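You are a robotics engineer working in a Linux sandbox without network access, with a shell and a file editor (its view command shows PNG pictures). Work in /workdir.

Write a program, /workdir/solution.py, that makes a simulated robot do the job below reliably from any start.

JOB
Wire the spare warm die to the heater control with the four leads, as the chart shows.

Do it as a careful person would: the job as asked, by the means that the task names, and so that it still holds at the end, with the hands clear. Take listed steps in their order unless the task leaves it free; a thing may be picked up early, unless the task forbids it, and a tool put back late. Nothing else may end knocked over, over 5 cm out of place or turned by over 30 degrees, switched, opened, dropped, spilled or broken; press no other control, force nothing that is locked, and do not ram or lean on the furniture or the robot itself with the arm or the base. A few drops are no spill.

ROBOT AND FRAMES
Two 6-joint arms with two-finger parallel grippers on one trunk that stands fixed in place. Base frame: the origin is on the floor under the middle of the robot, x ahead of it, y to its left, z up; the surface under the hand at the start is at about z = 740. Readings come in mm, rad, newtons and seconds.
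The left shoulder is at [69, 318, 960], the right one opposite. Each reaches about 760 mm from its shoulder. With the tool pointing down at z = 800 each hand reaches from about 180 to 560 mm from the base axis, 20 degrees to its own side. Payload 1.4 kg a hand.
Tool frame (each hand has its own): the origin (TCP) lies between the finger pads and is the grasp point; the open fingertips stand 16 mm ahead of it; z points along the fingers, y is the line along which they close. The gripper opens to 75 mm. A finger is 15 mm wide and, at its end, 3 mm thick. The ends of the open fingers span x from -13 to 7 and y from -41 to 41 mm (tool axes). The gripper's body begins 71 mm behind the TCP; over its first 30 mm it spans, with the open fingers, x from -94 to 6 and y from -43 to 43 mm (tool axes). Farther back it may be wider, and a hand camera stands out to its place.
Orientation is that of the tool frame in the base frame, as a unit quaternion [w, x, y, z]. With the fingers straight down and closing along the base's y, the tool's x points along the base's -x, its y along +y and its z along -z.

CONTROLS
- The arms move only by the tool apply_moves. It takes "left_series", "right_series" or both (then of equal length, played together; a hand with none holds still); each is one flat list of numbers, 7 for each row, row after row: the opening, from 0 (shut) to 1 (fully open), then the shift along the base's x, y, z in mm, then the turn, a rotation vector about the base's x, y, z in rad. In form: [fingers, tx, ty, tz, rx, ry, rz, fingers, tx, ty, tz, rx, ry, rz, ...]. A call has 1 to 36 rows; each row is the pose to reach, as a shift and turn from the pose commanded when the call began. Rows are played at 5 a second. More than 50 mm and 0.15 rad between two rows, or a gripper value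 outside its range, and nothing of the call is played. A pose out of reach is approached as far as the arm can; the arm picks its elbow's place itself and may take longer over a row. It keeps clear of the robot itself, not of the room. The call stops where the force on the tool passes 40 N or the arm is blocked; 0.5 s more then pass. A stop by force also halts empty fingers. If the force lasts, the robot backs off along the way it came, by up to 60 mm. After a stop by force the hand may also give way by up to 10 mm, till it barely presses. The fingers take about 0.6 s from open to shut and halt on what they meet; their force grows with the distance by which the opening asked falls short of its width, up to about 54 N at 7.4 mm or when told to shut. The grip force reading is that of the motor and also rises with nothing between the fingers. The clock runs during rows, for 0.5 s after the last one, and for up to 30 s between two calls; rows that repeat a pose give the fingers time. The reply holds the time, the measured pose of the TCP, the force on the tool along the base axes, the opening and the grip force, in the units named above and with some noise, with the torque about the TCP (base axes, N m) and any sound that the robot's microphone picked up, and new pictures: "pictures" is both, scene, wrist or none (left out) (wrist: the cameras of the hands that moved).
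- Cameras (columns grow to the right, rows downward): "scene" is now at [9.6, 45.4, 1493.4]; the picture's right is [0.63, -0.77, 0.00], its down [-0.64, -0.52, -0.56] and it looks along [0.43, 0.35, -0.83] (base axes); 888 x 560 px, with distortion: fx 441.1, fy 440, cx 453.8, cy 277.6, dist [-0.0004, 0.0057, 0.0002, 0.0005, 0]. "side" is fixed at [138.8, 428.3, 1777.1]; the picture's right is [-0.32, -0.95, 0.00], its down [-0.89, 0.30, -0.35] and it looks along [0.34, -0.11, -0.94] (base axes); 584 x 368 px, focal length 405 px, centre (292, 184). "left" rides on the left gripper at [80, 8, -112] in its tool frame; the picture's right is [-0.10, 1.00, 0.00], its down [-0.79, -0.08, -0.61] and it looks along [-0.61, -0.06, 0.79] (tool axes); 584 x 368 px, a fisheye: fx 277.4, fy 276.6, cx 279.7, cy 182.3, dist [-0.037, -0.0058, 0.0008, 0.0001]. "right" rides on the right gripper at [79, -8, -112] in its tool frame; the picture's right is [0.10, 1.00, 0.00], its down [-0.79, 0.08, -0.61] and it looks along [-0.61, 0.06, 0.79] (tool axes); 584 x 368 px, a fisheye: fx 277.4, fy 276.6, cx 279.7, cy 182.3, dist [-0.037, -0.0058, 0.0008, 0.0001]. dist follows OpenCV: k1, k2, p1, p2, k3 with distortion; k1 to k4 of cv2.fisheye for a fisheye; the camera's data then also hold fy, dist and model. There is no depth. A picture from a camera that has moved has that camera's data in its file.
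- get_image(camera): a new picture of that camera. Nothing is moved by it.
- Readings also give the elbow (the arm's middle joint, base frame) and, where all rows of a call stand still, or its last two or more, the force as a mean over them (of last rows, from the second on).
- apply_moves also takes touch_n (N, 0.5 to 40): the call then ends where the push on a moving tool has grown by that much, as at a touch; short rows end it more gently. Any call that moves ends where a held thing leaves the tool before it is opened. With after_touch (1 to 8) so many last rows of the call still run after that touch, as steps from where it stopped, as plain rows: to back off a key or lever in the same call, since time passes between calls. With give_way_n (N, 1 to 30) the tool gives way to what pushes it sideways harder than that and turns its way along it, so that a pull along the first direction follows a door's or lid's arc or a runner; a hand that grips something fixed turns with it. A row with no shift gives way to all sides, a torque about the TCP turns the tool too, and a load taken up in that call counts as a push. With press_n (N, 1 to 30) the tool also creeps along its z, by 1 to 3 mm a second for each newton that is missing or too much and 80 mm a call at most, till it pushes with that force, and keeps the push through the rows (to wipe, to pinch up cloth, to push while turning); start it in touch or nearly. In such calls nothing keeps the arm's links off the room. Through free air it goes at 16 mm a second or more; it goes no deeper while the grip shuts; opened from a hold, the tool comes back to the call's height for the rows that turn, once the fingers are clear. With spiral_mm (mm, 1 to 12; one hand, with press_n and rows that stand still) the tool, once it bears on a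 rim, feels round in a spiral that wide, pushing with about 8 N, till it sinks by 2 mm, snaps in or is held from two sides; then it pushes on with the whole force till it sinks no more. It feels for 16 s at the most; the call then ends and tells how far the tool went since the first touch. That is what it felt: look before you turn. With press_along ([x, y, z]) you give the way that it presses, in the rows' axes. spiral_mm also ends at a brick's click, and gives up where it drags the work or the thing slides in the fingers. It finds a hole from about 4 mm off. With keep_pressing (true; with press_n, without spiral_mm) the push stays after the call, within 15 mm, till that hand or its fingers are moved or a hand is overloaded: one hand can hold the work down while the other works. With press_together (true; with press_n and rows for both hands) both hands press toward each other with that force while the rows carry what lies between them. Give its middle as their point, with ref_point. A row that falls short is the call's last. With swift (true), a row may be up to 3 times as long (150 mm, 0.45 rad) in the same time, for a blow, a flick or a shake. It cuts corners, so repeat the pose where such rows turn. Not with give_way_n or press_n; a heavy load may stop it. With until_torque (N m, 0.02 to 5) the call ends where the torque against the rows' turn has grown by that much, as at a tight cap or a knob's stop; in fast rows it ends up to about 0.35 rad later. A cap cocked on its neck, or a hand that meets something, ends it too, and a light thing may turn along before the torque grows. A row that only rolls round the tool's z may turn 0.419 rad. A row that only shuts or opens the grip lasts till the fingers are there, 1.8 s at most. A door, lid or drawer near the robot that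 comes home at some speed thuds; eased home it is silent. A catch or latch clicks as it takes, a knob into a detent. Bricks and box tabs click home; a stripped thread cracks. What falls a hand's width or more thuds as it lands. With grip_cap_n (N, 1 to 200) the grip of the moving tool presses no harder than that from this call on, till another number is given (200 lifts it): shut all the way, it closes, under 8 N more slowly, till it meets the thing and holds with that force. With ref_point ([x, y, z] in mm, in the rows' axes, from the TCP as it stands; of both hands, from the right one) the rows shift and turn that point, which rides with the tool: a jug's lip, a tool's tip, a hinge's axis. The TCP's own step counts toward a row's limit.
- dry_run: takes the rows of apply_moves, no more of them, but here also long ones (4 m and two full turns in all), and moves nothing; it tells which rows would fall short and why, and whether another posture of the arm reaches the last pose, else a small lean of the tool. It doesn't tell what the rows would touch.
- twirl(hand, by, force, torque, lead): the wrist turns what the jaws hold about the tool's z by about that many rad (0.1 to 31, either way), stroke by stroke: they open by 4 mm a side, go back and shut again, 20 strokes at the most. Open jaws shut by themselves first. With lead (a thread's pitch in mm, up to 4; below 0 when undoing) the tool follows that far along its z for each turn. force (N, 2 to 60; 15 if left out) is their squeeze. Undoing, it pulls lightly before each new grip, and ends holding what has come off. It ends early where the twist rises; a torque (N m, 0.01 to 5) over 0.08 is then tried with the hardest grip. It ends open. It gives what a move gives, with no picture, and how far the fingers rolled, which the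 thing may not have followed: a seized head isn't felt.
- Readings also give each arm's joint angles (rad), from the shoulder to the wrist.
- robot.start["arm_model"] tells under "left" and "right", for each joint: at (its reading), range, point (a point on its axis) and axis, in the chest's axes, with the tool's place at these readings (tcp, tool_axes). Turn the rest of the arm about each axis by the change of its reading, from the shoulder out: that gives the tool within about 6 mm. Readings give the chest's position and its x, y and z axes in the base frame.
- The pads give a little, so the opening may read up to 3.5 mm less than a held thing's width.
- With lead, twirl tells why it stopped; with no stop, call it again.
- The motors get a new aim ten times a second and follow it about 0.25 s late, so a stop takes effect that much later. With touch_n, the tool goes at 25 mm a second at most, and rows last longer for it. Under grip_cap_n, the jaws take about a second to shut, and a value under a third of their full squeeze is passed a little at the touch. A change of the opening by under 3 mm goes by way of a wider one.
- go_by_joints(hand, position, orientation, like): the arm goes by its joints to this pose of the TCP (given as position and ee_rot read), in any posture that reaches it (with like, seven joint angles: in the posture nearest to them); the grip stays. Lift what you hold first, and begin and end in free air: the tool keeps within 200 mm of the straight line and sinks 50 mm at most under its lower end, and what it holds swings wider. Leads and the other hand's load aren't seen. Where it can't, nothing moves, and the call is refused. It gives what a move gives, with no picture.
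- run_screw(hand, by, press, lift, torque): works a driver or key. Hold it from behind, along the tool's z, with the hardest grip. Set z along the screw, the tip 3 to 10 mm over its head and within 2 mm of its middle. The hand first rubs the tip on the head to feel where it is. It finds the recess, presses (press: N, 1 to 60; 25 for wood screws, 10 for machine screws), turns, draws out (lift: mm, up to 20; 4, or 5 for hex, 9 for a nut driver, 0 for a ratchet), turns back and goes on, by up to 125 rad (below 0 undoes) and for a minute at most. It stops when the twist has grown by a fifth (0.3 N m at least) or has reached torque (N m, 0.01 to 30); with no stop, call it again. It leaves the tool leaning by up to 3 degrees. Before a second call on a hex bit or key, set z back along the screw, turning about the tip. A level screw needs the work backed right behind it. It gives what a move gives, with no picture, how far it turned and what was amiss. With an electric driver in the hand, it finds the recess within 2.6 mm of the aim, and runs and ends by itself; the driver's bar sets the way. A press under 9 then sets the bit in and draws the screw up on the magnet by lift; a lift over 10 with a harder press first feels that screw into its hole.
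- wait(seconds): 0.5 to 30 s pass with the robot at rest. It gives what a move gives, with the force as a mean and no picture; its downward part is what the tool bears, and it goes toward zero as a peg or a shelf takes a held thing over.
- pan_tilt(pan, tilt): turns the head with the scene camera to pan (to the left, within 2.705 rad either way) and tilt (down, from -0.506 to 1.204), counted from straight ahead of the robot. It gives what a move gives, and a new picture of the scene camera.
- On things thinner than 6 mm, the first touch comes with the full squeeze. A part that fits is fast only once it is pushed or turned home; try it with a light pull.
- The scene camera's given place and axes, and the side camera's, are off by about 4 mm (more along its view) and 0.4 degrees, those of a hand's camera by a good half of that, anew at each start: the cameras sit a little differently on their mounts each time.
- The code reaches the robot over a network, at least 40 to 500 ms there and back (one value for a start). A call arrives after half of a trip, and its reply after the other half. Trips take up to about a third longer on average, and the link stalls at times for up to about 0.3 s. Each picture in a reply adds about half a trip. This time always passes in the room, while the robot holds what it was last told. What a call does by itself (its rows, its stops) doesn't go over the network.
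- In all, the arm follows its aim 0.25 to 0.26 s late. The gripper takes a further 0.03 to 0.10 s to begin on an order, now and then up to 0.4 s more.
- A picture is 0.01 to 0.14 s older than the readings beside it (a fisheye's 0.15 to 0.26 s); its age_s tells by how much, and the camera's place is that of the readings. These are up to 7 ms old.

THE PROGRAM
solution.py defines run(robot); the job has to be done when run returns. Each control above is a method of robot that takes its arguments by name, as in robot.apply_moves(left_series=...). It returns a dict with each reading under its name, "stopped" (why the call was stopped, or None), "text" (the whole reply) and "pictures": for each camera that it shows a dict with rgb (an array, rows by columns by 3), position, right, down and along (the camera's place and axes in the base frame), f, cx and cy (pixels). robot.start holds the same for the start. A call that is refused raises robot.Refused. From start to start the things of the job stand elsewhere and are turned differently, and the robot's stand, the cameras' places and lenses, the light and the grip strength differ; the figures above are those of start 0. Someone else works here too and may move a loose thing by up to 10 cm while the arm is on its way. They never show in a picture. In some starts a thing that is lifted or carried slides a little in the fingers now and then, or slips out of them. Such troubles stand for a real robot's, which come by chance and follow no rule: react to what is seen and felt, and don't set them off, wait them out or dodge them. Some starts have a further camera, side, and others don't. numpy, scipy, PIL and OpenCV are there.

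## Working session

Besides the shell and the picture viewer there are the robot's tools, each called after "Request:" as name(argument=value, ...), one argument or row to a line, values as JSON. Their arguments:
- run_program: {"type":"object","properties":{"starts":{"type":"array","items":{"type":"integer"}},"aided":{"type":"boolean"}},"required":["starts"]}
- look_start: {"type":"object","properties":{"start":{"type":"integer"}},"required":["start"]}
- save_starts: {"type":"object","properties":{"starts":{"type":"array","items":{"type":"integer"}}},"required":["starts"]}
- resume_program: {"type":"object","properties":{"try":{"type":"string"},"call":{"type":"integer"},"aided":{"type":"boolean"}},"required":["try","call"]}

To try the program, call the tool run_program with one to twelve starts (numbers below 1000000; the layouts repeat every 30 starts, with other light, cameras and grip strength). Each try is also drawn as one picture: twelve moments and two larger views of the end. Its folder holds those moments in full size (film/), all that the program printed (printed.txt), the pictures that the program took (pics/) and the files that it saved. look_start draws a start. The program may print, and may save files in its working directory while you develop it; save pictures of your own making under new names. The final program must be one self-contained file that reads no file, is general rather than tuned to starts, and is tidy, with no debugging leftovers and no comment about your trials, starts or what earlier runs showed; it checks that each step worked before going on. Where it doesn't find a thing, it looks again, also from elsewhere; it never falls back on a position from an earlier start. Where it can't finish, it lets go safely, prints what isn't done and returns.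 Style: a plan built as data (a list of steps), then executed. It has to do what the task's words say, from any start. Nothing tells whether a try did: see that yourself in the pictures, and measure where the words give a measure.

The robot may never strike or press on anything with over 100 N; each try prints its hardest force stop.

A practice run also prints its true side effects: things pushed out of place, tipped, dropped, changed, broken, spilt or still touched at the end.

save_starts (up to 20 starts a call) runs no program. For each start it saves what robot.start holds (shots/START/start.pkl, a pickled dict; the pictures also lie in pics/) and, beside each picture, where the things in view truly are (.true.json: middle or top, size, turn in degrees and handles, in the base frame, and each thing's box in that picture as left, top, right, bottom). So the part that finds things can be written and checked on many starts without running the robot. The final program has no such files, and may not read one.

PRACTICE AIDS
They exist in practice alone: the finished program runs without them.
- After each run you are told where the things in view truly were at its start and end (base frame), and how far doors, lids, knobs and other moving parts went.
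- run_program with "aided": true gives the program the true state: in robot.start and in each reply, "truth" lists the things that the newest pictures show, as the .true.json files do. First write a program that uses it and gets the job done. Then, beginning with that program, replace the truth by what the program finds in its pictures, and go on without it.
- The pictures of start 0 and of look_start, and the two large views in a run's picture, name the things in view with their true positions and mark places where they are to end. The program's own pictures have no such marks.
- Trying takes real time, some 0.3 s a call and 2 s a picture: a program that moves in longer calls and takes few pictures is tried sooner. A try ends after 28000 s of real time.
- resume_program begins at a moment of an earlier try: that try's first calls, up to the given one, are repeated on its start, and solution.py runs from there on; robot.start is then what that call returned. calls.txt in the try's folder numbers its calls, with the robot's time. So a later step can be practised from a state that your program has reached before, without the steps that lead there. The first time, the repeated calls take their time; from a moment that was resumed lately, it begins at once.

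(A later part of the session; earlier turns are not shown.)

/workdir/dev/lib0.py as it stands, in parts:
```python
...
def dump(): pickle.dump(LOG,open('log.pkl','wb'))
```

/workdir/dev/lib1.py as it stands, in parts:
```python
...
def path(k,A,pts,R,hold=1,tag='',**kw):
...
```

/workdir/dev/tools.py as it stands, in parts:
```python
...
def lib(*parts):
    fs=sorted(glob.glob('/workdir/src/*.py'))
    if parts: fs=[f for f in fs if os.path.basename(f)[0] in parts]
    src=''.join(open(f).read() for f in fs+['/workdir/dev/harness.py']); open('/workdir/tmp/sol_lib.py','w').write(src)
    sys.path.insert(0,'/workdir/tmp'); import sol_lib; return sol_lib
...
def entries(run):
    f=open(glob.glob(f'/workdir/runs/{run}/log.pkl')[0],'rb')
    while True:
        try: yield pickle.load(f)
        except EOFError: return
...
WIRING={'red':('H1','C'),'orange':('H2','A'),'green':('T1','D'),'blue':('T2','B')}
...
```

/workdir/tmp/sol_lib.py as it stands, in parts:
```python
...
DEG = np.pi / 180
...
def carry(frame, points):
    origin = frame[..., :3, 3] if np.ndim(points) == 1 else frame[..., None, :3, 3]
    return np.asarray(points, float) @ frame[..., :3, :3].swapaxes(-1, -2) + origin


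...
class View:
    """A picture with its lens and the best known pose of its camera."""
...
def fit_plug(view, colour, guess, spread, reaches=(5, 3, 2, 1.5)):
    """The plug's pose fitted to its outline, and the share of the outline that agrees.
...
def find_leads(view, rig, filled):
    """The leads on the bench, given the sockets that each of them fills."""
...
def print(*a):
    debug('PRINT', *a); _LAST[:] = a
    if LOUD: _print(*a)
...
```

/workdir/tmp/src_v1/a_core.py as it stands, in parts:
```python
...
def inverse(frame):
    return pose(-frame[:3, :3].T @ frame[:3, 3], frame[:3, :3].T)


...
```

View /workdir/tmp/a.png

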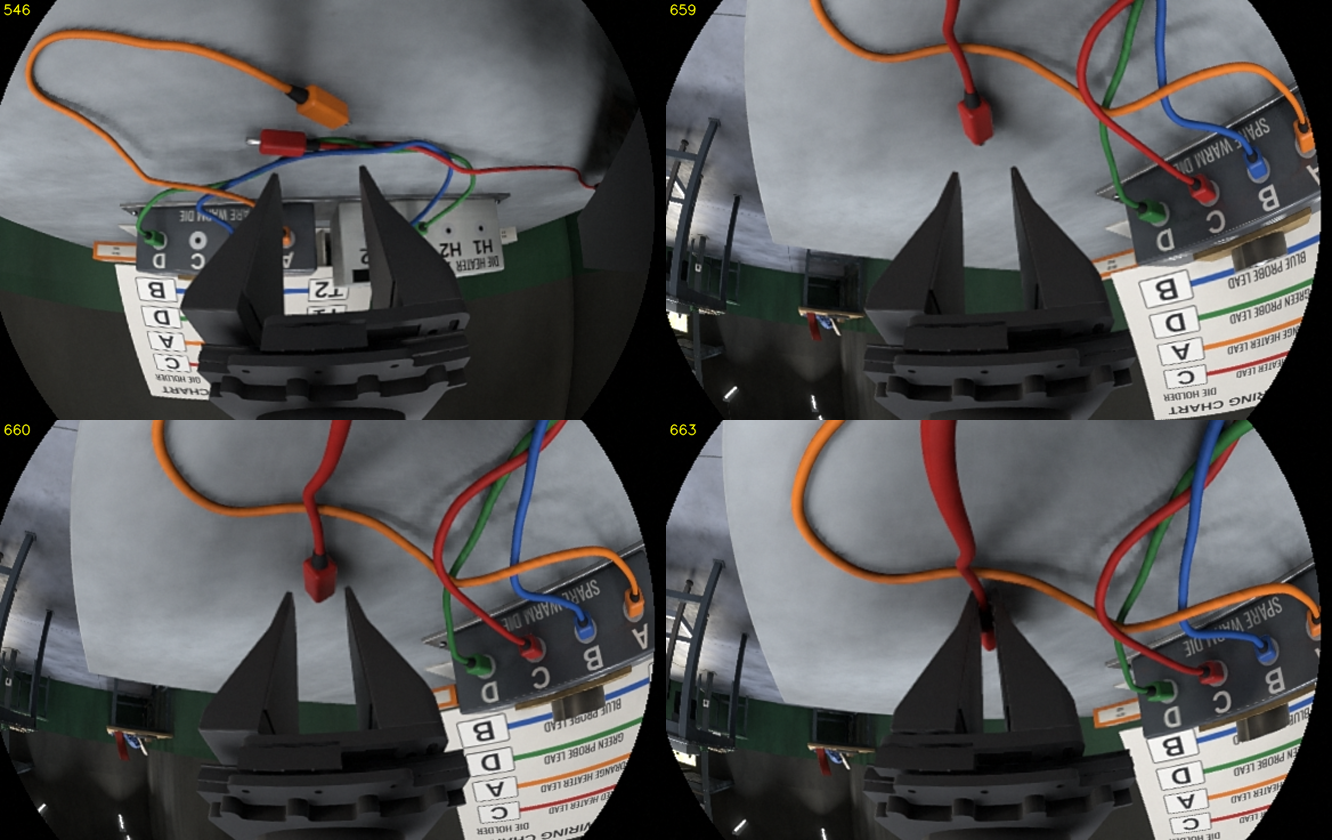

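```bash
cd /workdir && cat > tmp/g2.py <<'E'
import sys; sys.path.insert(0,'dev')
from tools import *
S=lib(); DEG=S.DEG
rec=[]; orig=S.search_plug
def spy(view,colour,*a):
    r=orig(view,colour,*a); rec.append((colour,)+r); return r
S.search_plug=spy; out=[]
for run in ('023_start15','023_start19','021_start15','021_start19','019_start2'):
    k=0
    for n,t,d in entries(run):
        if t=='pan_tilt': view=S.View(d[1]['pictures']['scene']); truth=d[1]['truth']
        if t=='survey':
            k+=1
            if k%2: continue
            rec.clear(); S.find_leads(view,d[0],{c:d[2]&set(WIRING[c]) for c in WIRING})
            for c,p,s in rec:
                T=[np.array(t['centre']) for t in truth if t['name']==c+' plug' and t['centre'][2]<775]
                dist=min([np.linalg.norm(t[:2]-p[:2,3]) for t in T]+[999])
                f,share=S.fit_plug(view,c,p,np.r_[3,3,1,2*DEG,2*DEG,6*DEG],(2,1.5))
                out.append((run,n,c,s,dist,share,*S.carry(S.inverse(d[0]),p[:3,3])[:2]))
pickle.dump(out,open('tmp/scores.pkl','wb'))
s=np.array([o[3] for o in out]); good=np.array([o[4]<22 for o in out])
B=np.arange(.3,1.4,.1); print(B); print(np.histogram(s[good],B)[0]); print(np.histogram(s[~good],B)[0])
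for o in out:
    if o[4]>=22 and o[3]>.6 or o[4]<22 and o[3]<.85: print(o[0][2:],o[1],o[2],*np.round(o[3:],2))
E
python3 tmp/g2.py
```

```text
[0.3 0.4 0.5 0.6 0.7 0.8 0.9 1.  1.1 1.2 1.3]
[  0   0   1   4   2   4   2  28  84 195]
[  0   0  33 242  94  43   0   1   0   1]
3_start15 64 orange 0.68 43.22 0.25 -89.16 -279.74
3_start15 110 orange 0.69 43.22 0.25 -89.16 -279.74
3_start15 110 orange 0.61 172.56 0.4 -126.13 -154.69
3_start15 161 orange 0.66 43.22 0.25 -89.16 -279.74
3_start15 194 red 0.68 166.73 0.4 -191.79 140.18
3_start15 258 red 0.6 12.09 0.57 -114.62 -141.22
3_start15 258 orange 0.65 286.76 0.42 -32.16 -62.13
3_start15 287 orange 0.66 256.86 0.33 -37.8 -62.67
3_start15 287 orange 0.7 239.02 0.4 -113.9 -101.19
3_start15 287 orange 0.73 266.57 0.53 -125.75 -137.6
3_start15 287 orange 0.82 262.84 0.53 -142.94 -140.26
3_start15 312 orange 0.67 256.86 0.42 -37.8 -62.67
3_start15 312 orange 0.69 237.77 0.4 -113.92 -99.77
3_start15 312 orange 0.69 266.57 0.47 -125.75 -137.6
3_start15 312 orange 0.82 262.84 0.59 -142.94 -140.26
3_start15 312 blue 0.63 999.0 0.43 -180.38 -30.68
3_start15 338 orange 0.67 256.86 0.42 -37.8 -62.67
3_start15 338 orange 0.69 239.02 0.4 -113.9 -101.19
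3_start15 338 orange 0.74 266.57 0.47 -125.75 -137.6
3_start15 338 orange 0.82 262.84 0.53 -142.94 -140.26
3_start15 338 blue 0.62 999.0 0.43 -180.35 -30.8
3_start15 368 orange 0.67 261.28 0.42 -36.03 -61.44
3_start15 368 orange 0.65 227.87 0.4 -102.43 -75.85
3_start15 368 orange 0.63 248.45 0.47 -119.09 -109.61
3_start15 368 orange 0.78 252.11 0.53 -153.65 -127.83
3_start15 404 orange 0.69 256.3 0.42 -39.27 -57.59
3_start15 404 orange 0.66 227.69 0.53 -105.67 -77.82
3_start15 404 orange 0.66 250.71 0.47 -122.85 -113.99
3_start15 404 orange 0.77 252.8 0.6 -154.93 -128.97
3_start15 440 orange 0.68 258.4 0.33 -36.44 -57.55
3_start15 440 orange 0.7 238.63 0.53 -92.34 -81.92
3_start15 440 orange 0.6 240.51 0.47 -127.64 -104.98
3_start15 440 orange 0.78 254.98 0.67 -153.45 -130.79
3_start15 477 orange 0.69 256.75 0.33 -38.54 -57.44
3_start15 477 orange 0.68 238.19 0.47 -90.34 -79.92
3_start15 477 orange 0.61 252.17 0.0 -122.15 -115.28
3_start15 477 orange 0.76 254.65 0.53 -152.82 -130.23
3_start15 507 orange 0.7 237.78 0.53 -91.05 -79.93
3_start15 507 orange 0.62 251.4 0.47 -121.53 -114.13
3_start15 507 orange 0.65 262.98 0.41 -141.43 -135.12
3_start15 543 orange 0.71 119.84 0.53 -94.1 -83.0
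3_start15 543 orange 0.66 120.63 0.4 -111.18 -109.44
3_start15 543 orange 0.79 135.99 0.47 -125.94 -142.36
3_start15 543 orange 0.62 128.21 0.4 -172.2 -153.93
3_start15 543 orange 0.63 155.16 0.47 -215.78 -183.48
3_start15 558 orange 0.71 119.84 0.47 -94.1 -83.0
3_start15 558 orange 0.65 121.0 0.4 -111.2 -110.03
3_start15 558 orange 0.8 135.99 0.47 -125.94 -142.36
3_start15 558 orange 0.65 142.96 0.47 -145.35 -160.67
3_start15 558 orange 0.61 126.53 0.35 -175.4 -152.92
3_start15 558 orange 0.63 155.39 0.47 -216.04 -183.69
3_start15 589 orange 0.67 182.86 0.33 -37.67 -60.23
3_start15 589 orange 0.62 154.98 0.5 -66.08 -62.34
3_start15 589 orange 0.73 133.19 0.47 -93.28 -82.25
3_start15 589 orange 0.68 127.68 0.4 -111.87 -108.16
3_start15 589 orange 0.77 137.77 0.47 -126.99 -141.44
3_start15 589 orange 0.64 141.53 0.53 -144.89 -159.57
3_start15 589 orange 0.6 123.4 0.41 -182.95 -157.11
3_start15 589 orange 0.65 150.66 0.35 -227.46 -189.64
3_start15 639 red 0.67 362.35 0.58 -102.44 -109.88
3_start15 639 orange 0.71 181.73 0.25 -38.43 -56.7
3_start15 639 orange 0.72 138.02 0.4 -88.67 -83.69
3_start15 639 orange 0.83 145.53 0.53 -127.0 -151.69
3_start15 639 orange 0.65 146.76 0.53 -142.07 -163.97
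3_start15 639 orange 0.62 126.48 0.41 -183.76 -160.57
3_start15 670 red 0.73 71.93 0.36 -130.66 -155.47
3_start15 670 orange 0.7 190.85 0.42 -38.43 -56.7
3_start15 670 orange 0.62 143.88 0.33 -93.79 -85.82
3_start15 670 orange 0.85 155.69 0.6 -116.36 -142.29
3_start15 670 orange 0.72 152.54 0.47 -207.13 -184.79
3_start15 692 red 0.62 162.93 0.47 -222.67 -51.69
3_start15 692 orange 0.77 151.87 0.53 -120.12 -140.67
3_start19 121 orange 0.69 33.24 0.67 -233.29 -189.98
3_start19 121 green 0.61 187.92 0.0 -9.97 16.82
3_start19 121 green 0.61 174.66 0.46 -39.76 -118.72
3_start19 121 green 0.67 212.55 0.47 -55.07 -76.57
3_start19 164 orange 0.65 33.13 0.36 -231.88 -190.1
3_start19 212 orange 0.66 32.41 0.29 -232.59 -190.81
3_start19 243 orange 0.7 33.24 0.67 -233.29 -189.98
3_start19 297 orange 0.7 33.95 0.73 -232.58 -189.27
3_start19 348 orange 0.65 31.75 0.36 -228.7 -191.76
3_start19 392 orange 0.65 31.75 0.36 -228.7 -191.76
3_start19 454 orange 0.64 999.0 0.46 -35.54 -64.6
3_start19 454 orange 0.66 999.0 0.43 -160.94 -25.16
3_start19 454 orange 0.65 999.0 0.47 -193.05 10.38
3_start19 486 red 0.65 999.0 0.47 -134.47 -44.84
3_start19 486 orange 0.68 282.22 0.53 -111.4 -61.63
3_start19 486 orange 0.66 299.39 0.47 -173.79 -98.22
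3_start19 510 red 0.66 999.0 0.47 -134.47 -44.84
3_start19 510 orange 0.68 282.22 0.6 -111.4 -61.63
3_start19 510 orange 0.65 299.9 0.44 -170.96 -98.23
3_start19 510 orange 0.78 289.36 0.6 -181.51 -89.31
3_start19 510 orange 0.65 273.56 0.5 -201.43 -75.77
3_start19 535 red 0.66 999.0 0.47 -134.47 -44.84
3_start19 535 orange 0.68 281.58 0.53 -111.4 -60.93
3_start19 535 orange 0.66 299.39 0.47 -173.79 -98.22
3_start19 535 orange 0.78 289.36 0.6 -181.51 -89.31
3_start19 559 red 0.65 999.0 0.47 -134.47 -44.84
3_start19 559 orange 0.68 282.22 0.53 -111.4 -61.63
3_start19 559 orange 0.66 299.39 0.47 -173.79 -98.22
3_start19 559 orange 0.64 273.71 0.57 -203.91 -76.12
3_start19 583 red 0.66 999.0 0.47 -134.47 -44.84
3_start19 583 orange 0.68 282.22 0.53 -111.4 -61.63
3_start19 583 orange 0.65 300.21 0.47 -173.08 -98.93
3_start19 583 orange 0.78 289.36 0.6 -181.51 -89.31
3_start19 605 red 0.65 999.0 0.47 -134.47 -44.84
3_start19 605 orange 0.68 281.58 0.53 -111.4 -60.93
3_start19 605 orange 0.66 299.39 0.4 -173.79 -98.22
3_start19 605 orange 0.78 289.36 0.6 -181.51 -89.31
3_start19 628 red 0.66 999.0 0.47 -134.47 -44.84
3_start19 628 orange 0.68 281.47 0.53 -112.21 -61.17
3_start19 628 orange 0.66 296.31 0.4 -139.43 -86.95
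3_start19 628 orange 0.66 299.39 0.47 -173.79 -98.22
3_start19 628 orange 0.78 289.36 0.53 -181.51 -89.31
3_start19 656 orange 0.72 238.98 0.46 -37.29 -69.79
3_start19 656 orange 0.61 222.85 0.46 -72.58 -85.98
3_start19 656 orange 0.65 241.64 0.4 -87.08 -122.93
3_start19 656 orange 0.76 271.85 0.46 -104.57 -169.15
3_start19 656 orange 0.66 254.72 0.42 -135.06 -164.26
3_start19 683 orange 0.63 186.26 0.4 -78.24 -89.77
3_start19 683 orange 0.79 220.86 0.43 -131.85 -154.11
3_start19 683 orange 0.63 196.28 0.57 -168.69 -136.25
1_start15 50 orange 0.64 42.15 0.33 -94.01 -278.22
1_start15 50 orange 0.61 184.24 0.4 -124.25 -138.72
1_start15 103 orange 0.68 44.19 0.25 -95.05 -276.2
1_start15 103 orange 0.69 189.95 0.4 -134.0 -134.8
1_start15 138 orange 0.68 44.34 0.33 -87.98 -273.51
1_start15 138 green 0.6 266.73 0.4 -138.25 -247.4
1_start15 194 orange 0.68 44.07 0.25 -97.06 -275.03
1_start15 240 orange 0.69 44.07 0.33 -97.06 -275.03
1_start15 276 red 0.67 47.96 0.4 -9.16 -45.18
1_start15 276 red 0.63 122.61 0.47 -145.09 -70.35
1_start15 276 red 0.79 148.73 0.6 -152.1 -166.61
1_start15 276 orange 0.7 44.07 0.33 -97.06 -275.03
1_start15 308 red 0.64 67.77 0.43 -118.49 -210.0
1_start15 308 red 0.68 41.47 0.5 -133.76 -102.72
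1_start15 308 red 0.76 60.09 0.67 -140.55 -203.98
1_start15 308 orange 0.67 43.94 0.33 -98.11 -275.26
1_start15 342 red 0.63 84.64 0.4 -125.52 -81.65
1_start15 342 red 0.83 85.54 0.6 -136.03 -126.61
1_start15 342 red 0.82 107.52 0.65 -149.55 4.94
1_start15 342 orange 0.68 42.72 0.33 -96.35 -277.74
1_start15 382 red 0.62 95.38 0.46 -10.71 -17.9
1_start15 382 red 0.64 102.87 0.38 -17.52 -73.65
1_start15 382 orange 0.69 42.72 0.33 -96.35 -277.74
1_start15 382 orange 0.63 90.98 0.53 -95.14 -229.4
1_start15 426 red 0.85 160.09 0.62 -19.56 -146.48
1_start15 426 orange 0.67 42.47 0.33 -95.99 -277.97
1_start15 426 orange 0.62 88.98 0.53 -95.14 -231.4
1_start15 480 red 0.85 161.07 0.62 -19.56 -146.48
1_start15 480 orange 0.68 42.72 0.42 -96.35 -277.74
1_start15 480 orange 0.67 42.49 0.33 -96.86 -278.01
1_start15 480 blue 0.82 999.0 0.47 -142.04 73.15
1_start15 527 red 0.65 159.13 0.5 -13.75 -130.69
1_start15 527 orange 0.68 273.26 0.42 -35.28 -56.25
1_start15 527 orange 0.64 255.76 0.5 -69.75 -56.69
1_start15 527 orange 0.63 269.14 0.4 -110.46 -88.01
1_start15 527 orange 0.77 290.02 0.53 -144.68 -117.3
1_start15 527 orange 0.63 15.84 0.4 -175.27 175.78
1_start15 527 blue 0.8 999.0 0.53 -140.11 100.93
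1_start15 550 red 0.82 165.69 0.62 -20.97 -146.47
1_start15 550 red 0.74 49.06 0.53 -151.17 24.11
1_start15 550 orange 0.64 328.8 0.29 -36.23 -58.85
1_start15 550 orange 0.82 219.67 0.53 -138.48 14.14
1_start15 550 orange 0.64 253.05 0.4 -147.3 -22.83
1_start15 550 orange 0.67 153.19 0.47 -165.9 75.41
1_start15 550 orange 0.78 290.96 0.57 -166.1 -64.73
1_start15 550 blue 0.82 999.0 0.47 -143.53 98.93
1_start15 564 red 0.82 165.69 0.62 -20.97 -146.47
1_start15 564 red 0.73 48.43 0.56 -151.53 22.93
1_start15 564 orange 0.65 329.03 0.4 -35.76 -58.84
1_start15 564 orange 0.73 219.88 0.33 -134.59 15.19
1_start15 564 orange 0.64 253.31 0.38 -147.65 -23.18
1_start15 564 orange 0.68 153.19 0.47 -165.9 75.41
1_start15 564 orange 0.78 292.55 0.57 -164.69 -66.15
1_start15 564 blue 0.81 999.0 0.47 -143.53 98.93
1_start15 578 red 0.81 165.69 0.62 -20.97 -146.47
1_start15 578 red 0.73 48.97 0.56 -151.17 23.99
1_start15 578 orange 0.64 329.03 0.47 -35.76 -58.84
1_start15 578 orange 0.74 220.32 0.27 -134.24 14.84
1_start15 578 orange 0.65 252.88 0.4 -147.05 -22.6
1_start15 578 orange 0.68 153.19 0.47 -165.9 75.41
1_start15 578 orange 0.78 290.96 0.43 -166.1 -64.73
1_start15 578 blue 0.82 999.0 0.53 -143.53 98.93
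1_start15 592 red 0.82 165.69 0.62 -20.97 -146.47
1_start15 592 red 0.74 48.26 0.56 -151.67 22.57
1_start15 592 orange 0.63 329.03 0.47 -35.76 -58.84
1_start15 592 orange 0.69 295.42 0.29 -90.0 -48.68
1_start15 592 orange 0.82 221.02 0.53 -138.48 12.73
1_start15 592 orange 0.64 249.79 0.47 -159.19 -21.98
1_start15 592 orange 0.78 290.96 0.43 -166.1 -64.73
1_start15 592 blue 0.82 999.0 0.53 -143.53 98.93
1_start15 628 red 0.62 135.93 0.5 -7.05 -25.31
1_start15 628 red 0.83 147.28 0.62 -20.98 -147.89
1_start15 628 orange 0.74 277.44 0.5 -35.74 -53.65
1_start15 628 orange 0.63 297.42 0.6 -136.24 -128.79
1_start15 628 orange 0.73 283.48 0.53 -151.27 -118.22
1_start15 628 blue 0.7 999.0 0.4 -89.39 -84.8
1_start15 628 blue 0.67 999.0 0.64 -122.82 -87.97
1_start15 662 red 0.65 150.62 0.47 -13.75 -130.69
1_start15 662 red 0.87 27.23 0.47 -163.52 -72.92
1_start15 662 red 0.66 49.44 0.41 -183.66 -25.4
1_start15 662 orange 0.73 276.65 0.5 -37.39 -54.0
1_start15 662 orange 0.78 296.69 0.6 -135.99 -127.97
1_start15 662 orange 0.75 291.18 0.5 -147.76 -125.3
1_start15 662 orange 0.8 209.1 0.57 -170.72 -46.36
1_start15 693 red 0.78 229.48 0.67 -6.35 -45.55
1_start15 693 red 0.64 195.39 0.47 -13.75 -130.69
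1_start15 693 red 0.64 97.37 0.57 -151.65 -76.26
1_start15 693 orange 0.75 277.52 0.5 -36.45 -54.35
1_start15 693 orange 0.68 275.47 0.4 -61.76 -70.84
1_start15 693 orange 0.61 287.86 0.47 -108.25 -109.31
1_start15 693 orange 0.75 296.69 0.4 -135.99 -127.97
1_start15 693 orange 0.83 290.06 0.5 -148.11 -124.24
1_start15 693 orange 0.68 205.91 0.57 -172.25 -43.43
1_start15 721 red 0.81 196.78 0.58 -14.83 -46.11
1_start15 721 orange 0.61 278.02 0.33 -36.1 -54.71
1_start15 721 orange 0.77 296.53 0.53 -135.77 -127.74
1_start15 721 orange 0.76 285.97 0.4 -150.46 -120.59
1_start15 721 orange 0.71 204.62 0.43 -168.71 -41.32
1_start15 758 red 0.64 222.09 0.46 -14.69 -63.63
1_start15 758 red 0.78 51.01 0.43 -187.77 -85.74
1_start15 758 orange 0.61 209.86 0.5 -47.99 -54.34
1_start15 758 orange 0.7 91.3 0.47 -143.86 -124.13
1_start15 758 orange 0.67 95.13 0.41 -227.86 -85.64
1_start15 758 blue 0.74 999.0 0.5 -117.86 -73.03
1_start15 812 red 0.67 222.77 0.42 -11.07 -66.38
1_start15 812 red 0.61 212.84 0.46 -24.71 -132.92
1_start15 812 red 0.62 100.0 0.47 -139.78 -51.3
1_start15 812 orange 0.61 999.0 0.42 -39.87 -51.06
1_start15 812 orange 0.68 999.0 0.4 -75.07 78.14
1_start15 812 orange 0.65 999.0 0.5 -90.25 59.77
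1_start15 812 orange 0.65 999.0 0.47 -107.75 -47.18
1_start15 812 orange 0.71 999.0 0.41 -189.65 -35.74
1_start15 812 blue 0.74 999.0 0.57 -104.47 -79.42
1_start15 845 red 0.68 171.56 0.42 -6.81 -84.24
1_start15 845 red 0.65 191.61 0.42 -12.84 -144.26
1_start15 845 red 0.63 137.38 0.58 -35.63 -55.31
1_start15 845 red 0.7 10.59 0.53 -161.41 -39.17
1_start15 845 red 0.74 17.82 0.47 -189.28 -40.96
1_start15 845 orange 0.68 999.0 0.4 -69.91 79.08
1_start15 845 orange 0.67 999.0 0.36 -104.58 48.92
1_start15 845 orange 0.65 999.0 0.44 -184.02 7.42
1_start15 845 orange 0.69 999.0 0.47 -174.09 -19.88
1_start15 845 blue 0.71 999.0 0.47 -108.03 -87.99
1_start15 882 red 0.69 146.18 0.5 -37.53 -90.67
1_start15 882 red 0.74 190.12 0.54 -28.59 -143.54
1_start15 882 red 0.69 65.86 0.57 -96.35 -35.52
1_start15 882 red 0.82 41.76 0.67 -133.79 -35.64
1_start15 882 red 0.7 28.13 0.33 -154.96 -24.72
1_start15 882 red 0.72 34.85 0.69 -184.59 5.19
1_start15 882 red 0.66 50.78 0.38 -191.55 31.86
1_start15 882 orange 0.73 999.0 0.42 -36.34 -53.31
1_start15 882 orange 0.6 999.0 0.33 -53.64 118.47
1_start15 882 orange 0.7 999.0 0.4 -67.56 80.14
1_start15 882 orange 0.66 999.0 0.43 -90.22 55.98
1_start15 882 blue 0.7 999.0 0.47 -109.44 -85.99
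1_start19 51 orange 0.67 33.21 0.73 -233.29 -189.98
1_start19 51 green 0.65 170.42 0.0 -88.26 39.74
1_start19 101 orange 0.64 86.19 0.4 -216.46 -138.59
1_start19 101 orange 0.67 33.21 0.53 -233.29 -189.98
1_start19 101 green 0.71 214.69 0.41 -198.92 -119.07
1_start19 138 orange 0.64 85.83 0.47 -218.46 -138.59
1_start19 138 orange 0.67 34.15 0.67 -232.94 -189.04
1_start19 138 green 0.61 96.91 0.35 -183.29 14.73
1_start19 138 green 0.61 201.83 0.0 -181.98 -94.13
1_start19 138 blue 0.8 47.63 0.47 -183.19 -17.98
1_start19 172 orange 0.66 33.58 0.53 -234.38 -189.64
1_start19 205 orange 0.61 78.53 0.47 -223.97 -145.18
1_start19 234 orange 0.82 5.44 0.47 -189.4 263.07
1_start19 290 orange 0.63 14.1 0.38 -179.4 263.05
1_start19 290 blue 0.86 44.14 0.59 -240.7 -19.66
1_start19 330 green 0.7 288.57 0.57 -126.01 -122.03
1_start19 330 blue 0.88 44.06 0.67 -128.1 44.46
1_start19 365 green 0.67 145.46 0.53 -109.64 -122.21
1_start19 365 green 0.79 147.32 0.53 -131.78 -147.2
1_start19 365 blue 0.84 46.27 0.65 -160.11 12.34
1_start19 401 green 0.84 135.41 0.5 -91.89 -89.02
1_start19 401 blue 0.83 46.02 0.53 -212.47 -16.72
1_start19 434 green 0.65 157.41 0.54 -41.55 -99.04
1_start19 434 green 0.67 135.01 0.53 -66.23 -110.85
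1_start19 434 blue 0.87 46.31 0.53 -217.17 -16.71
1_start19 473 orange 0.64 182.8 0.53 -303.98 -4.93
1_start19 473 orange 0.66 142.46 0.62 -306.47 -47.52
1_start19 473 green 0.75 163.27 0.53 -76.47 -87.03
1_start19 473 green 0.67 146.71 0.47 -96.13 -112.14
1_start19 473 green 0.55 18.8 0.0 -225.52 -94.14
1_start19 473 blue 0.88 45.88 0.59 -212.69 -12.25
1_start19 531 orange 0.65 182.8 0.53 -303.98 -4.93
1_start19 531 orange 0.66 145.15 0.44 -306.46 -44.69
1_start19 531 green 0.76 128.69 0.6 -78.24 -86.79
1_start19 531 blue 0.87 46.24 0.53 -235.76 -2.72
1_start19 584 red 0.66 999.0 0.35 -120.68 97.9
1_start19 584 orange 0.7 999.0 0.38 -40.24 -66.6
1_start19 584 orange 0.73 999.0 0.33 -83.04 -48.48
1_start19 584 orange 0.72 999.0 0.47 -116.46 52.7
1_start19 584 orange 0.76 999.0 0.47 -128.69 26.37
1_start19 584 orange 0.65 999.0 0.43 -126.71 84.1
1_start19 584 orange 0.77 999.0 0.53 -148.21 -39.78
1_start19 584 blue 1.07 47.77 0.88 -164.84 31.18
1_start19 618 orange 0.67 280.44 0.47 -37.89 -68.83
1_start19 618 orange 0.77 244.82 0.42 -81.76 -56.91
1_start19 618 orange 0.66 146.59 0.41 -75.19 106.34
1_start19 618 orange 0.77 244.6 0.33 -81.51 -56.49
1_start19 618 orange 0.66 173.87 0.4 -109.97 9.99
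1_start19 618 orange 0.63 227.85 0.47 -135.56 -65.28
1_start19 618 orange 0.78 214.23 0.6 -149.63 -55.77
1_start19 665 orange 0.68 999.0 0.47 -38.71 -68.83
1_start19 665 orange 0.8 999.0 0.54 -82.12 -58.68
1_start19 665 orange 0.63 999.0 0.5 -102.92 141.52
1_start19 665 orange 0.63 999.0 0.4 -135.31 6.25
1_start19 665 orange 0.67 999.0 0.41 -138.23 113.76
1_start19 665 orange 0.8 999.0 0.53 -143.97 -59.98
1_start19 665 blue 1.25 46.38 1.0 -194.92 34.1
1_start19 690 orange 0.69 999.0 0.47 -39.07 -68.59
1_start19 690 orange 0.75 999.0 0.43 -82.56 -57.42
1_start19 690 orange 0.65 999.0 0.38 -135.45 -21.43
1_start19 690 orange 0.69 999.0 0.35 -139.16 112.24
1_start19 690 orange 0.8 999.0 0.53 -138.92 -63.07
1_start19 690 orange 0.73 999.0 0.41 -152.61 69.42
1_start19 727 orange 0.63 999.0 0.33 -41.28 -59.05
1_start19 727 orange 0.68 999.0 0.47 -122.92 36.84
1_start19 727 orange 0.65 999.0 0.44 -123.54 0.69
1_start19 727 orange 0.72 999.0 0.43 -143.9 72.12
1_start19 727 orange 0.7 999.0 0.35 -139.52 114.47
1_start19 727 orange 0.85 999.0 0.73 -148.02 -55.07
1_start19 727 blue 0.86 45.86 0.53 -244.92 31.52
1_start19 762 orange 0.61 999.0 0.4 -39.3 -68.24
1_start19 762 orange 0.73 999.0 0.31 -94.46 -51.4
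1_start19 762 orange 0.7 999.0 0.4 -109.41 34.03
1_start19 762 orange 0.69 999.0 0.41 -124.5 126.46
1_start19 762 orange 0.69 999.0 0.4 -131.54 -6.91
1_start19 762 orange 0.78 999.0 0.6 -142.1 -49.32
1_start19 762 green 0.7 75.17 0.5 -144.11 11.02
1_start19 762 blue 0.81 45.33 0.53 -217.3 7.78
1_start19 801 orange 0.66 999.0 0.25 -43.17 -58.69
1_start19 801 orange 0.6 999.0 0.4 -104.36 -70.47
1_start19 801 orange 0.66 999.0 0.47 -122.33 -10.36
1_start19 801 orange 0.62 999.0 0.41 -135.3 115.78
1_start19 801 orange 0.64 999.0 0.41 -146.02 84.71
1_start19 801 orange 0.8 999.0 0.67 -142.82 -69.78
1_start19 848 red 0.61 999.0 0.4 -121.18 -26.84
1_start19 848 orange 0.64 999.0 0.25 -41.75 -58.69
1_start19 848 orange 0.66 999.0 0.4 -104.61 -61.39
1_start19 848 orange 0.71 999.0 0.5 -95.65 141.52
1_start19 848 orange 0.62 999.0 0.33 -129.44 -67.99
1_start19 848 orange 0.76 999.0 0.4 -125.05 -1.4
1_start19 848 orange 0.74 999.0 0.64 -125.28 56.36
1_start19 848 orange 0.69 999.0 0.35 -138.95 105.52
1_start19 848 orange 0.65 999.0 0.41 -147.78 -41.88
1_start19 848 orange 0.8 999.0 0.67 -147.27 -54.1
1_start19 881 orange 0.64 999.0 0.33 -41.75 -58.69
1_start19 881 orange 0.68 999.0 0.5 -92.82 142.22
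1_start19 881 orange 0.66 999.0 0.53 -97.76 -54.11
1_start19 881 orange 0.74 999.0 0.4 -117.16 0.82
1_start19 881 orange 0.69 999.0 0.35 -138.01 106.34
1_start19 881 orange 0.8 999.0 0.67 -147.32 -51.9
1_start19 881 green 0.69 999.0 0.5 -106.6 -39.05
9_start2 37 orange 0.65 46.08 0.29 -229.4 140.92
9_start2 68 orange 0.66 46.08 0.21 -229.4 140.92
9_start2 163 orange 0.66 46.09 0.4 -226.88 141.9
9_start2 412 orange 0.64 999.0 0.45 -31.58 169.1
9_start2 412 orange 0.61 999.0 0.4 -110.39 140.52
9_start2 412 orange 0.64 999.0 0.4 -190.95 -3.57
9_start2 412 orange 0.67 999.0 0.47 -194.47 23.9
9_start2 412 orange 0.68 999.0 0.4 -196.42 62.9
9_start2 436 orange 0.64 999.0 0.45 -31.58 169.1
9_start2 436 orange 0.62 999.0 0.4 -115.37 139.45
9_start2 436 orange 0.69 999.0 0.41 -173.47 -21.87
9_start2 436 orange 0.68 999.0 0.4 -193.57 24.42
9_start2 436 orange 0.73 999.0 0.47 -196.54 68.4
9_start2 436 green 0.73 14.55 0.5 -310.84 85.4
9_start2 447 orange 0.64 999.0 0.45 -31.07 169.07
9_start2 447 orange 0.64 999.0 0.4 -128.56 149.96
9_start2 447 orange 0.68 999.0 0.47 -171.56 -25.96
9_start2 447 orange 0.62 999.0 0.4 -182.34 -6.45
9_start2 447 orange 0.68 999.0 0.47 -194.45 24.4
9_start2 447 orange 0.78 999.0 0.53 -196.46 63.4
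9_start2 464 orange 0.65 999.0 0.45 -31.58 169.1
9_start2 464 orange 0.62 999.0 0.4 -109.9 141.5
9_start2 464 orange 0.71 999.0 0.47 -177.95 -17.41
9_start2 464 orange 0.68 999.0 0.47 -193.41 27.89
9_start2 464 orange 0.68 999.0 0.4 -190.05 99.5
9_start2 492 orange 0.64 999.0 0.45 -31.58 169.1
9_start2 492 orange 0.64 999.0 0.33 -105.48 148.48
9_start2 492 orange 0.74 999.0 0.41 -177.57 -16.96
9_start2 492 orange 0.67 999.0 0.47 -191.5 27.89
9_start2 492 orange 0.68 999.0 0.4 -194.5 65.87
9_start2 492 green 0.71 53.2 0.46 -247.54 244.54
```

```bash
cd /workdir; ls; wc -l src/*.py; cat src/a_core.py
```

```text
__pycache__
dev
pics
runs
shots
solution.py
src
start0
tmp
  186 src/a_core.py
  119 src/b_fronts.py
   92 src/c_plugs.py
  151 src/d_survey.py
   47 src/d_tchart.py
   60 src/e_kin.py
  133 src/f_arm.py
  327 src/g_cell.py
  359 src/h_skills.py
   37 src/i_run.py
 1511 total
"""Wire the spare warm die to the heater control with four leads, as the chart shows.

Lengths are in mm, poses are 4 x 4 matrices or stacks of them. The rig's frame lies on the bench midway between
the two box fronts, x into the boxes, y to the left. A plug's frame lies in the middle of its
body, x along the pin.
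"""
import collections
import copy
import functools
import itertools

import cv2
import numpy as np
from numpy.linalg import inv as inverse
from scipy import ndimage
from scipy.optimize import least_squares
from scipy.sparse.csgraph import dijkstra
from scipy.spatial.transform import Rotation

BENCH = 740.0
X, Y, Z = np.eye(3)
DEG = np.pi / 180

# The parts.
SOCKETS = {"H1": 191.3, "H2": 142.9, "T1": 94.6, "T2": 46.2, "A": -46.3, "B": -94.7, "C": -143.0, "D": -191.3}
SOCKET_HEIGHT = 45.0
BOX_SIZE = (92.0, 208.0)
BOX_MIDDLE = 118.5
BOX_HEIGHTS = {1: 101.0, -1: 83.0}  # the heater on the left, the die holder on the right
RIG_BOXES = [((0, 14, 0), (92, 223, 101)), ((0, -223, 0), (92, -14, 83)), ((25, -145, 0), (80, -90, 130)), ((-4, -252, 0), (96, 252, 6))]
BENCH_EDGE = -300.0
CHART_BOX = ((110, -330, 0), (450, 330, 330))
BODY = np.array([14.0, 7.0, 7.0])
ROUNDING = 2.0
BOOT = 12.0
CABLE_RADIUS, CABLE_LENGTH = 2.5, 450.0
PIN = {"red": 10.0, "orange": 10.0, "green": 30.0, "blue": 30.0}
HUES = {"red": (-28, 13), "orange": (15, 68), "green": (85, 165), "blue": (188, 252)}
VIVID = {"red": 0.36, "orange": 0.36, "green": 0.2, "blue": 0.3}  # chroma over brightness that is surely a lead


# ---------------------------------------------------------------- geometry

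def turn(vector):
    return Rotation.from_rotvec(vector).as_matrix()


def about(axis, angle):
    return turn(np.multiply.outer(angle, axis))


def turn_vector(rotation):
    return Rotation.from_matrix(rotation[:3, :3]).as_rotvec()


def pose(place=(0, 0, 0), rotation=np.eye(3)):
    out = np.zeros(max(np.shape(place)[:-1], np.shape(rotation)[:-2]) + (4, 4))
    out[..., :3, :3], out[..., :3, 3], out[..., 3, 3] = rotation, place, 1
    return out


def flat_pose(x, y, z, yaw):
    return pose(np.stack(np.broadcast_arrays(x, y, z), axis=-1), about(Z, yaw))


def small_pose(step):
    return pose(step[:3], turn(step[3:6]))


def carry(frame, points):
    origin = frame[..., :3, 3] if np.ndim(points) == 1 else frame[..., None, :3, 3]
    return np.asarray(points, float) @ frame[..., :3, :3].swapaxes(-1, -2) + origin


def shifted(frame, shift):
    return pose(frame[..., :3, 3] + shift, frame[..., :3, :3])


def difference(frame, other):
    """The shift and the turn that lead from other to frame."""
    return frame[:3, 3] - other[:3, 3], turn_vector(frame[:3, :3] @ other[:3, :3].T)


def yaw_of(frame):
    return np.arctan2(frame[..., 1, 0], frame[..., 0, 0])


def spot(points):
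    """Places on the bench as complex numbers."""
    return points[..., 0] + 1j * points[..., 1]


def wrap(angle):
    return (angle + np.pi) % (2 * np.pi) - np.pi


def ramp(value, low, high):
    return np.clip((value - low) / (high - low), 0, 1)


def blur(image, sigma):
    return cv2.GaussianBlur(image, (0, 0), sigma)


def sample(image, pixels):
    pixels = np.asarray(pixels, np.float32)
    return cv2.remap(image, pixels[..., 0], pixels[..., 1], cv2.INTER_LINEAR)


def likeness(image, look, noise=3.0):
    """Normalised correlation of look at each place in image; plain areas score low."""
    look = (look - look.mean()) / (look.std() * look.size)
    rows, cols = np.array(image.shape) - look.shape + 1
    mean, square = (cv2.blur(power, look.shape[::-1], anchor=(0, 0))[:rows, :cols] for power in (image, image * image))
    return cv2.matchTemplate(image, look, cv2.TM_CCORR) / np.sqrt(np.maximum(square - mean * mean, 0) + noise ** 2)


def robust_fit(residuals, spread, start=0.0):
    """Parameters that minimise residuals (in sigmas), held near zero by their prior spread."""
    spread = np.asarray(spread, float)

    def cost(change):
        r = residuals(start + change * spread)
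        return np.r_[np.sign(r) * np.sqrt(4 * np.log1p(r * r / 4)), start / spread + change]

    return start + least_squares(cost, np.zeros(len(spread)), method="lm", xtol=1e-5, ftol=1e-5).x * spread


class View:
    """A picture with its lens and the best known pose of its camera."""

    def __init__(self, picture):
        self.rgb = picture["rgb"]
        self.focal = np.array([picture["f"], picture.get("fy", picture["f"])])
        self.centre = np.array([picture["cx"], picture["cy"]])
        self.dist = np.array(picture.get("dist", np.zeros(5)), float)
        self.fisheye = picture.get("model") == "fisheye"
        axes = np.column_stack([picture[key] for key in ("right", "down", "along")])
        self.pose = pose(picture["position"], turn(turn_vector(axes)))
        self.grey = self.rgb.astype(np.float32).mean(axis=2)
        self._colour, self._paints = None, {}

    def project(self, points, camera=None):
        local = carry(inverse(self.pose if camera is None else camera), points)
        k = self.dist
        if self.fisheye:
            radius = np.maximum(np.hypot(local[..., 0], local[..., 1]), 1e-9)
            angle = np.minimum(np.arctan2(radius, local[..., 2]), 1.7)
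            a2 = angle * angle
            plane = local[..., :2] * (angle * (1 + a2 * (k[0] + a2 * (k[1] + a2 * (k[2] + a2 * k[3])))) / radius)[..., None]
        else:
            x, y = (np.clip(local[..., i] / np.maximum(local[..., 2], 1), -2, 2) for i in (0, 1))
            r2 = x * x + y * y
            gain = 1 + r2 * (k[0] + r2 * (k[1] + r2 * k[4]))
            plane = np.stack([x * gain + 2 * k[2] * x * y + k[3] * (r2 + 2 * x * x),
                              y * gain + 2 * k[3] * x * y + k[2] * (r2 + 2 * y * y)], axis=-1)
        return plane * self.focal + self.centre

    def colour(self):
        """Hue, chroma and brightness, with the colour cast taken out."""
        if self._colour is None:
            rgb = blur(self.rgb.astype(np.float32), 0.5)
            top, low = rgb.max(axis=2), rgb.min(axis=2)
            neutral = (top > 70) & (top < 245) & (top - low < 0.27 * top)
            cast = np.median(rgb[neutral] / top[neutral][:, None], axis=0) if neutral.sum() > 200 else np.ones(3)
            rgb = np.minimum(rgb * (cast.max() / cast), 255).astype(np.float32)
            a = rgb[..., 0] - (rgb[..., 1] + rgb[..., 2]) / 2
            b = (rgb[..., 1] - rgb[..., 2]) * 0.866
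            self._colour = np.arctan2(b, a) / DEG, np.hypot(a, b), rgb.max(axis=2)
        return self._colour

    def tint(self, colour):
        """Chroma where the hue is that of this lead, else zero."""
        hue, chroma, _ = self.colour()
        low, high = HUES[colour]
        off = np.abs((hue - (low + high) / 2 + 180) % 360 - 180)
        return (chroma * ramp((high - low) / 2 - off, -2, 3)).astype(np.float32)

    def paint(self, colour):
        """How surely (0 to 1) each pixel shows this lead."""
        if colour not in self._paints:
            share = self.tint(colour) / (np.minimum(self.colour()[2], 170) + 18)
            self._paints[colour] = ramp(share / VIVID[colour], 0.36, 1).astype(np.float32)
        return self._paints[colour]
```

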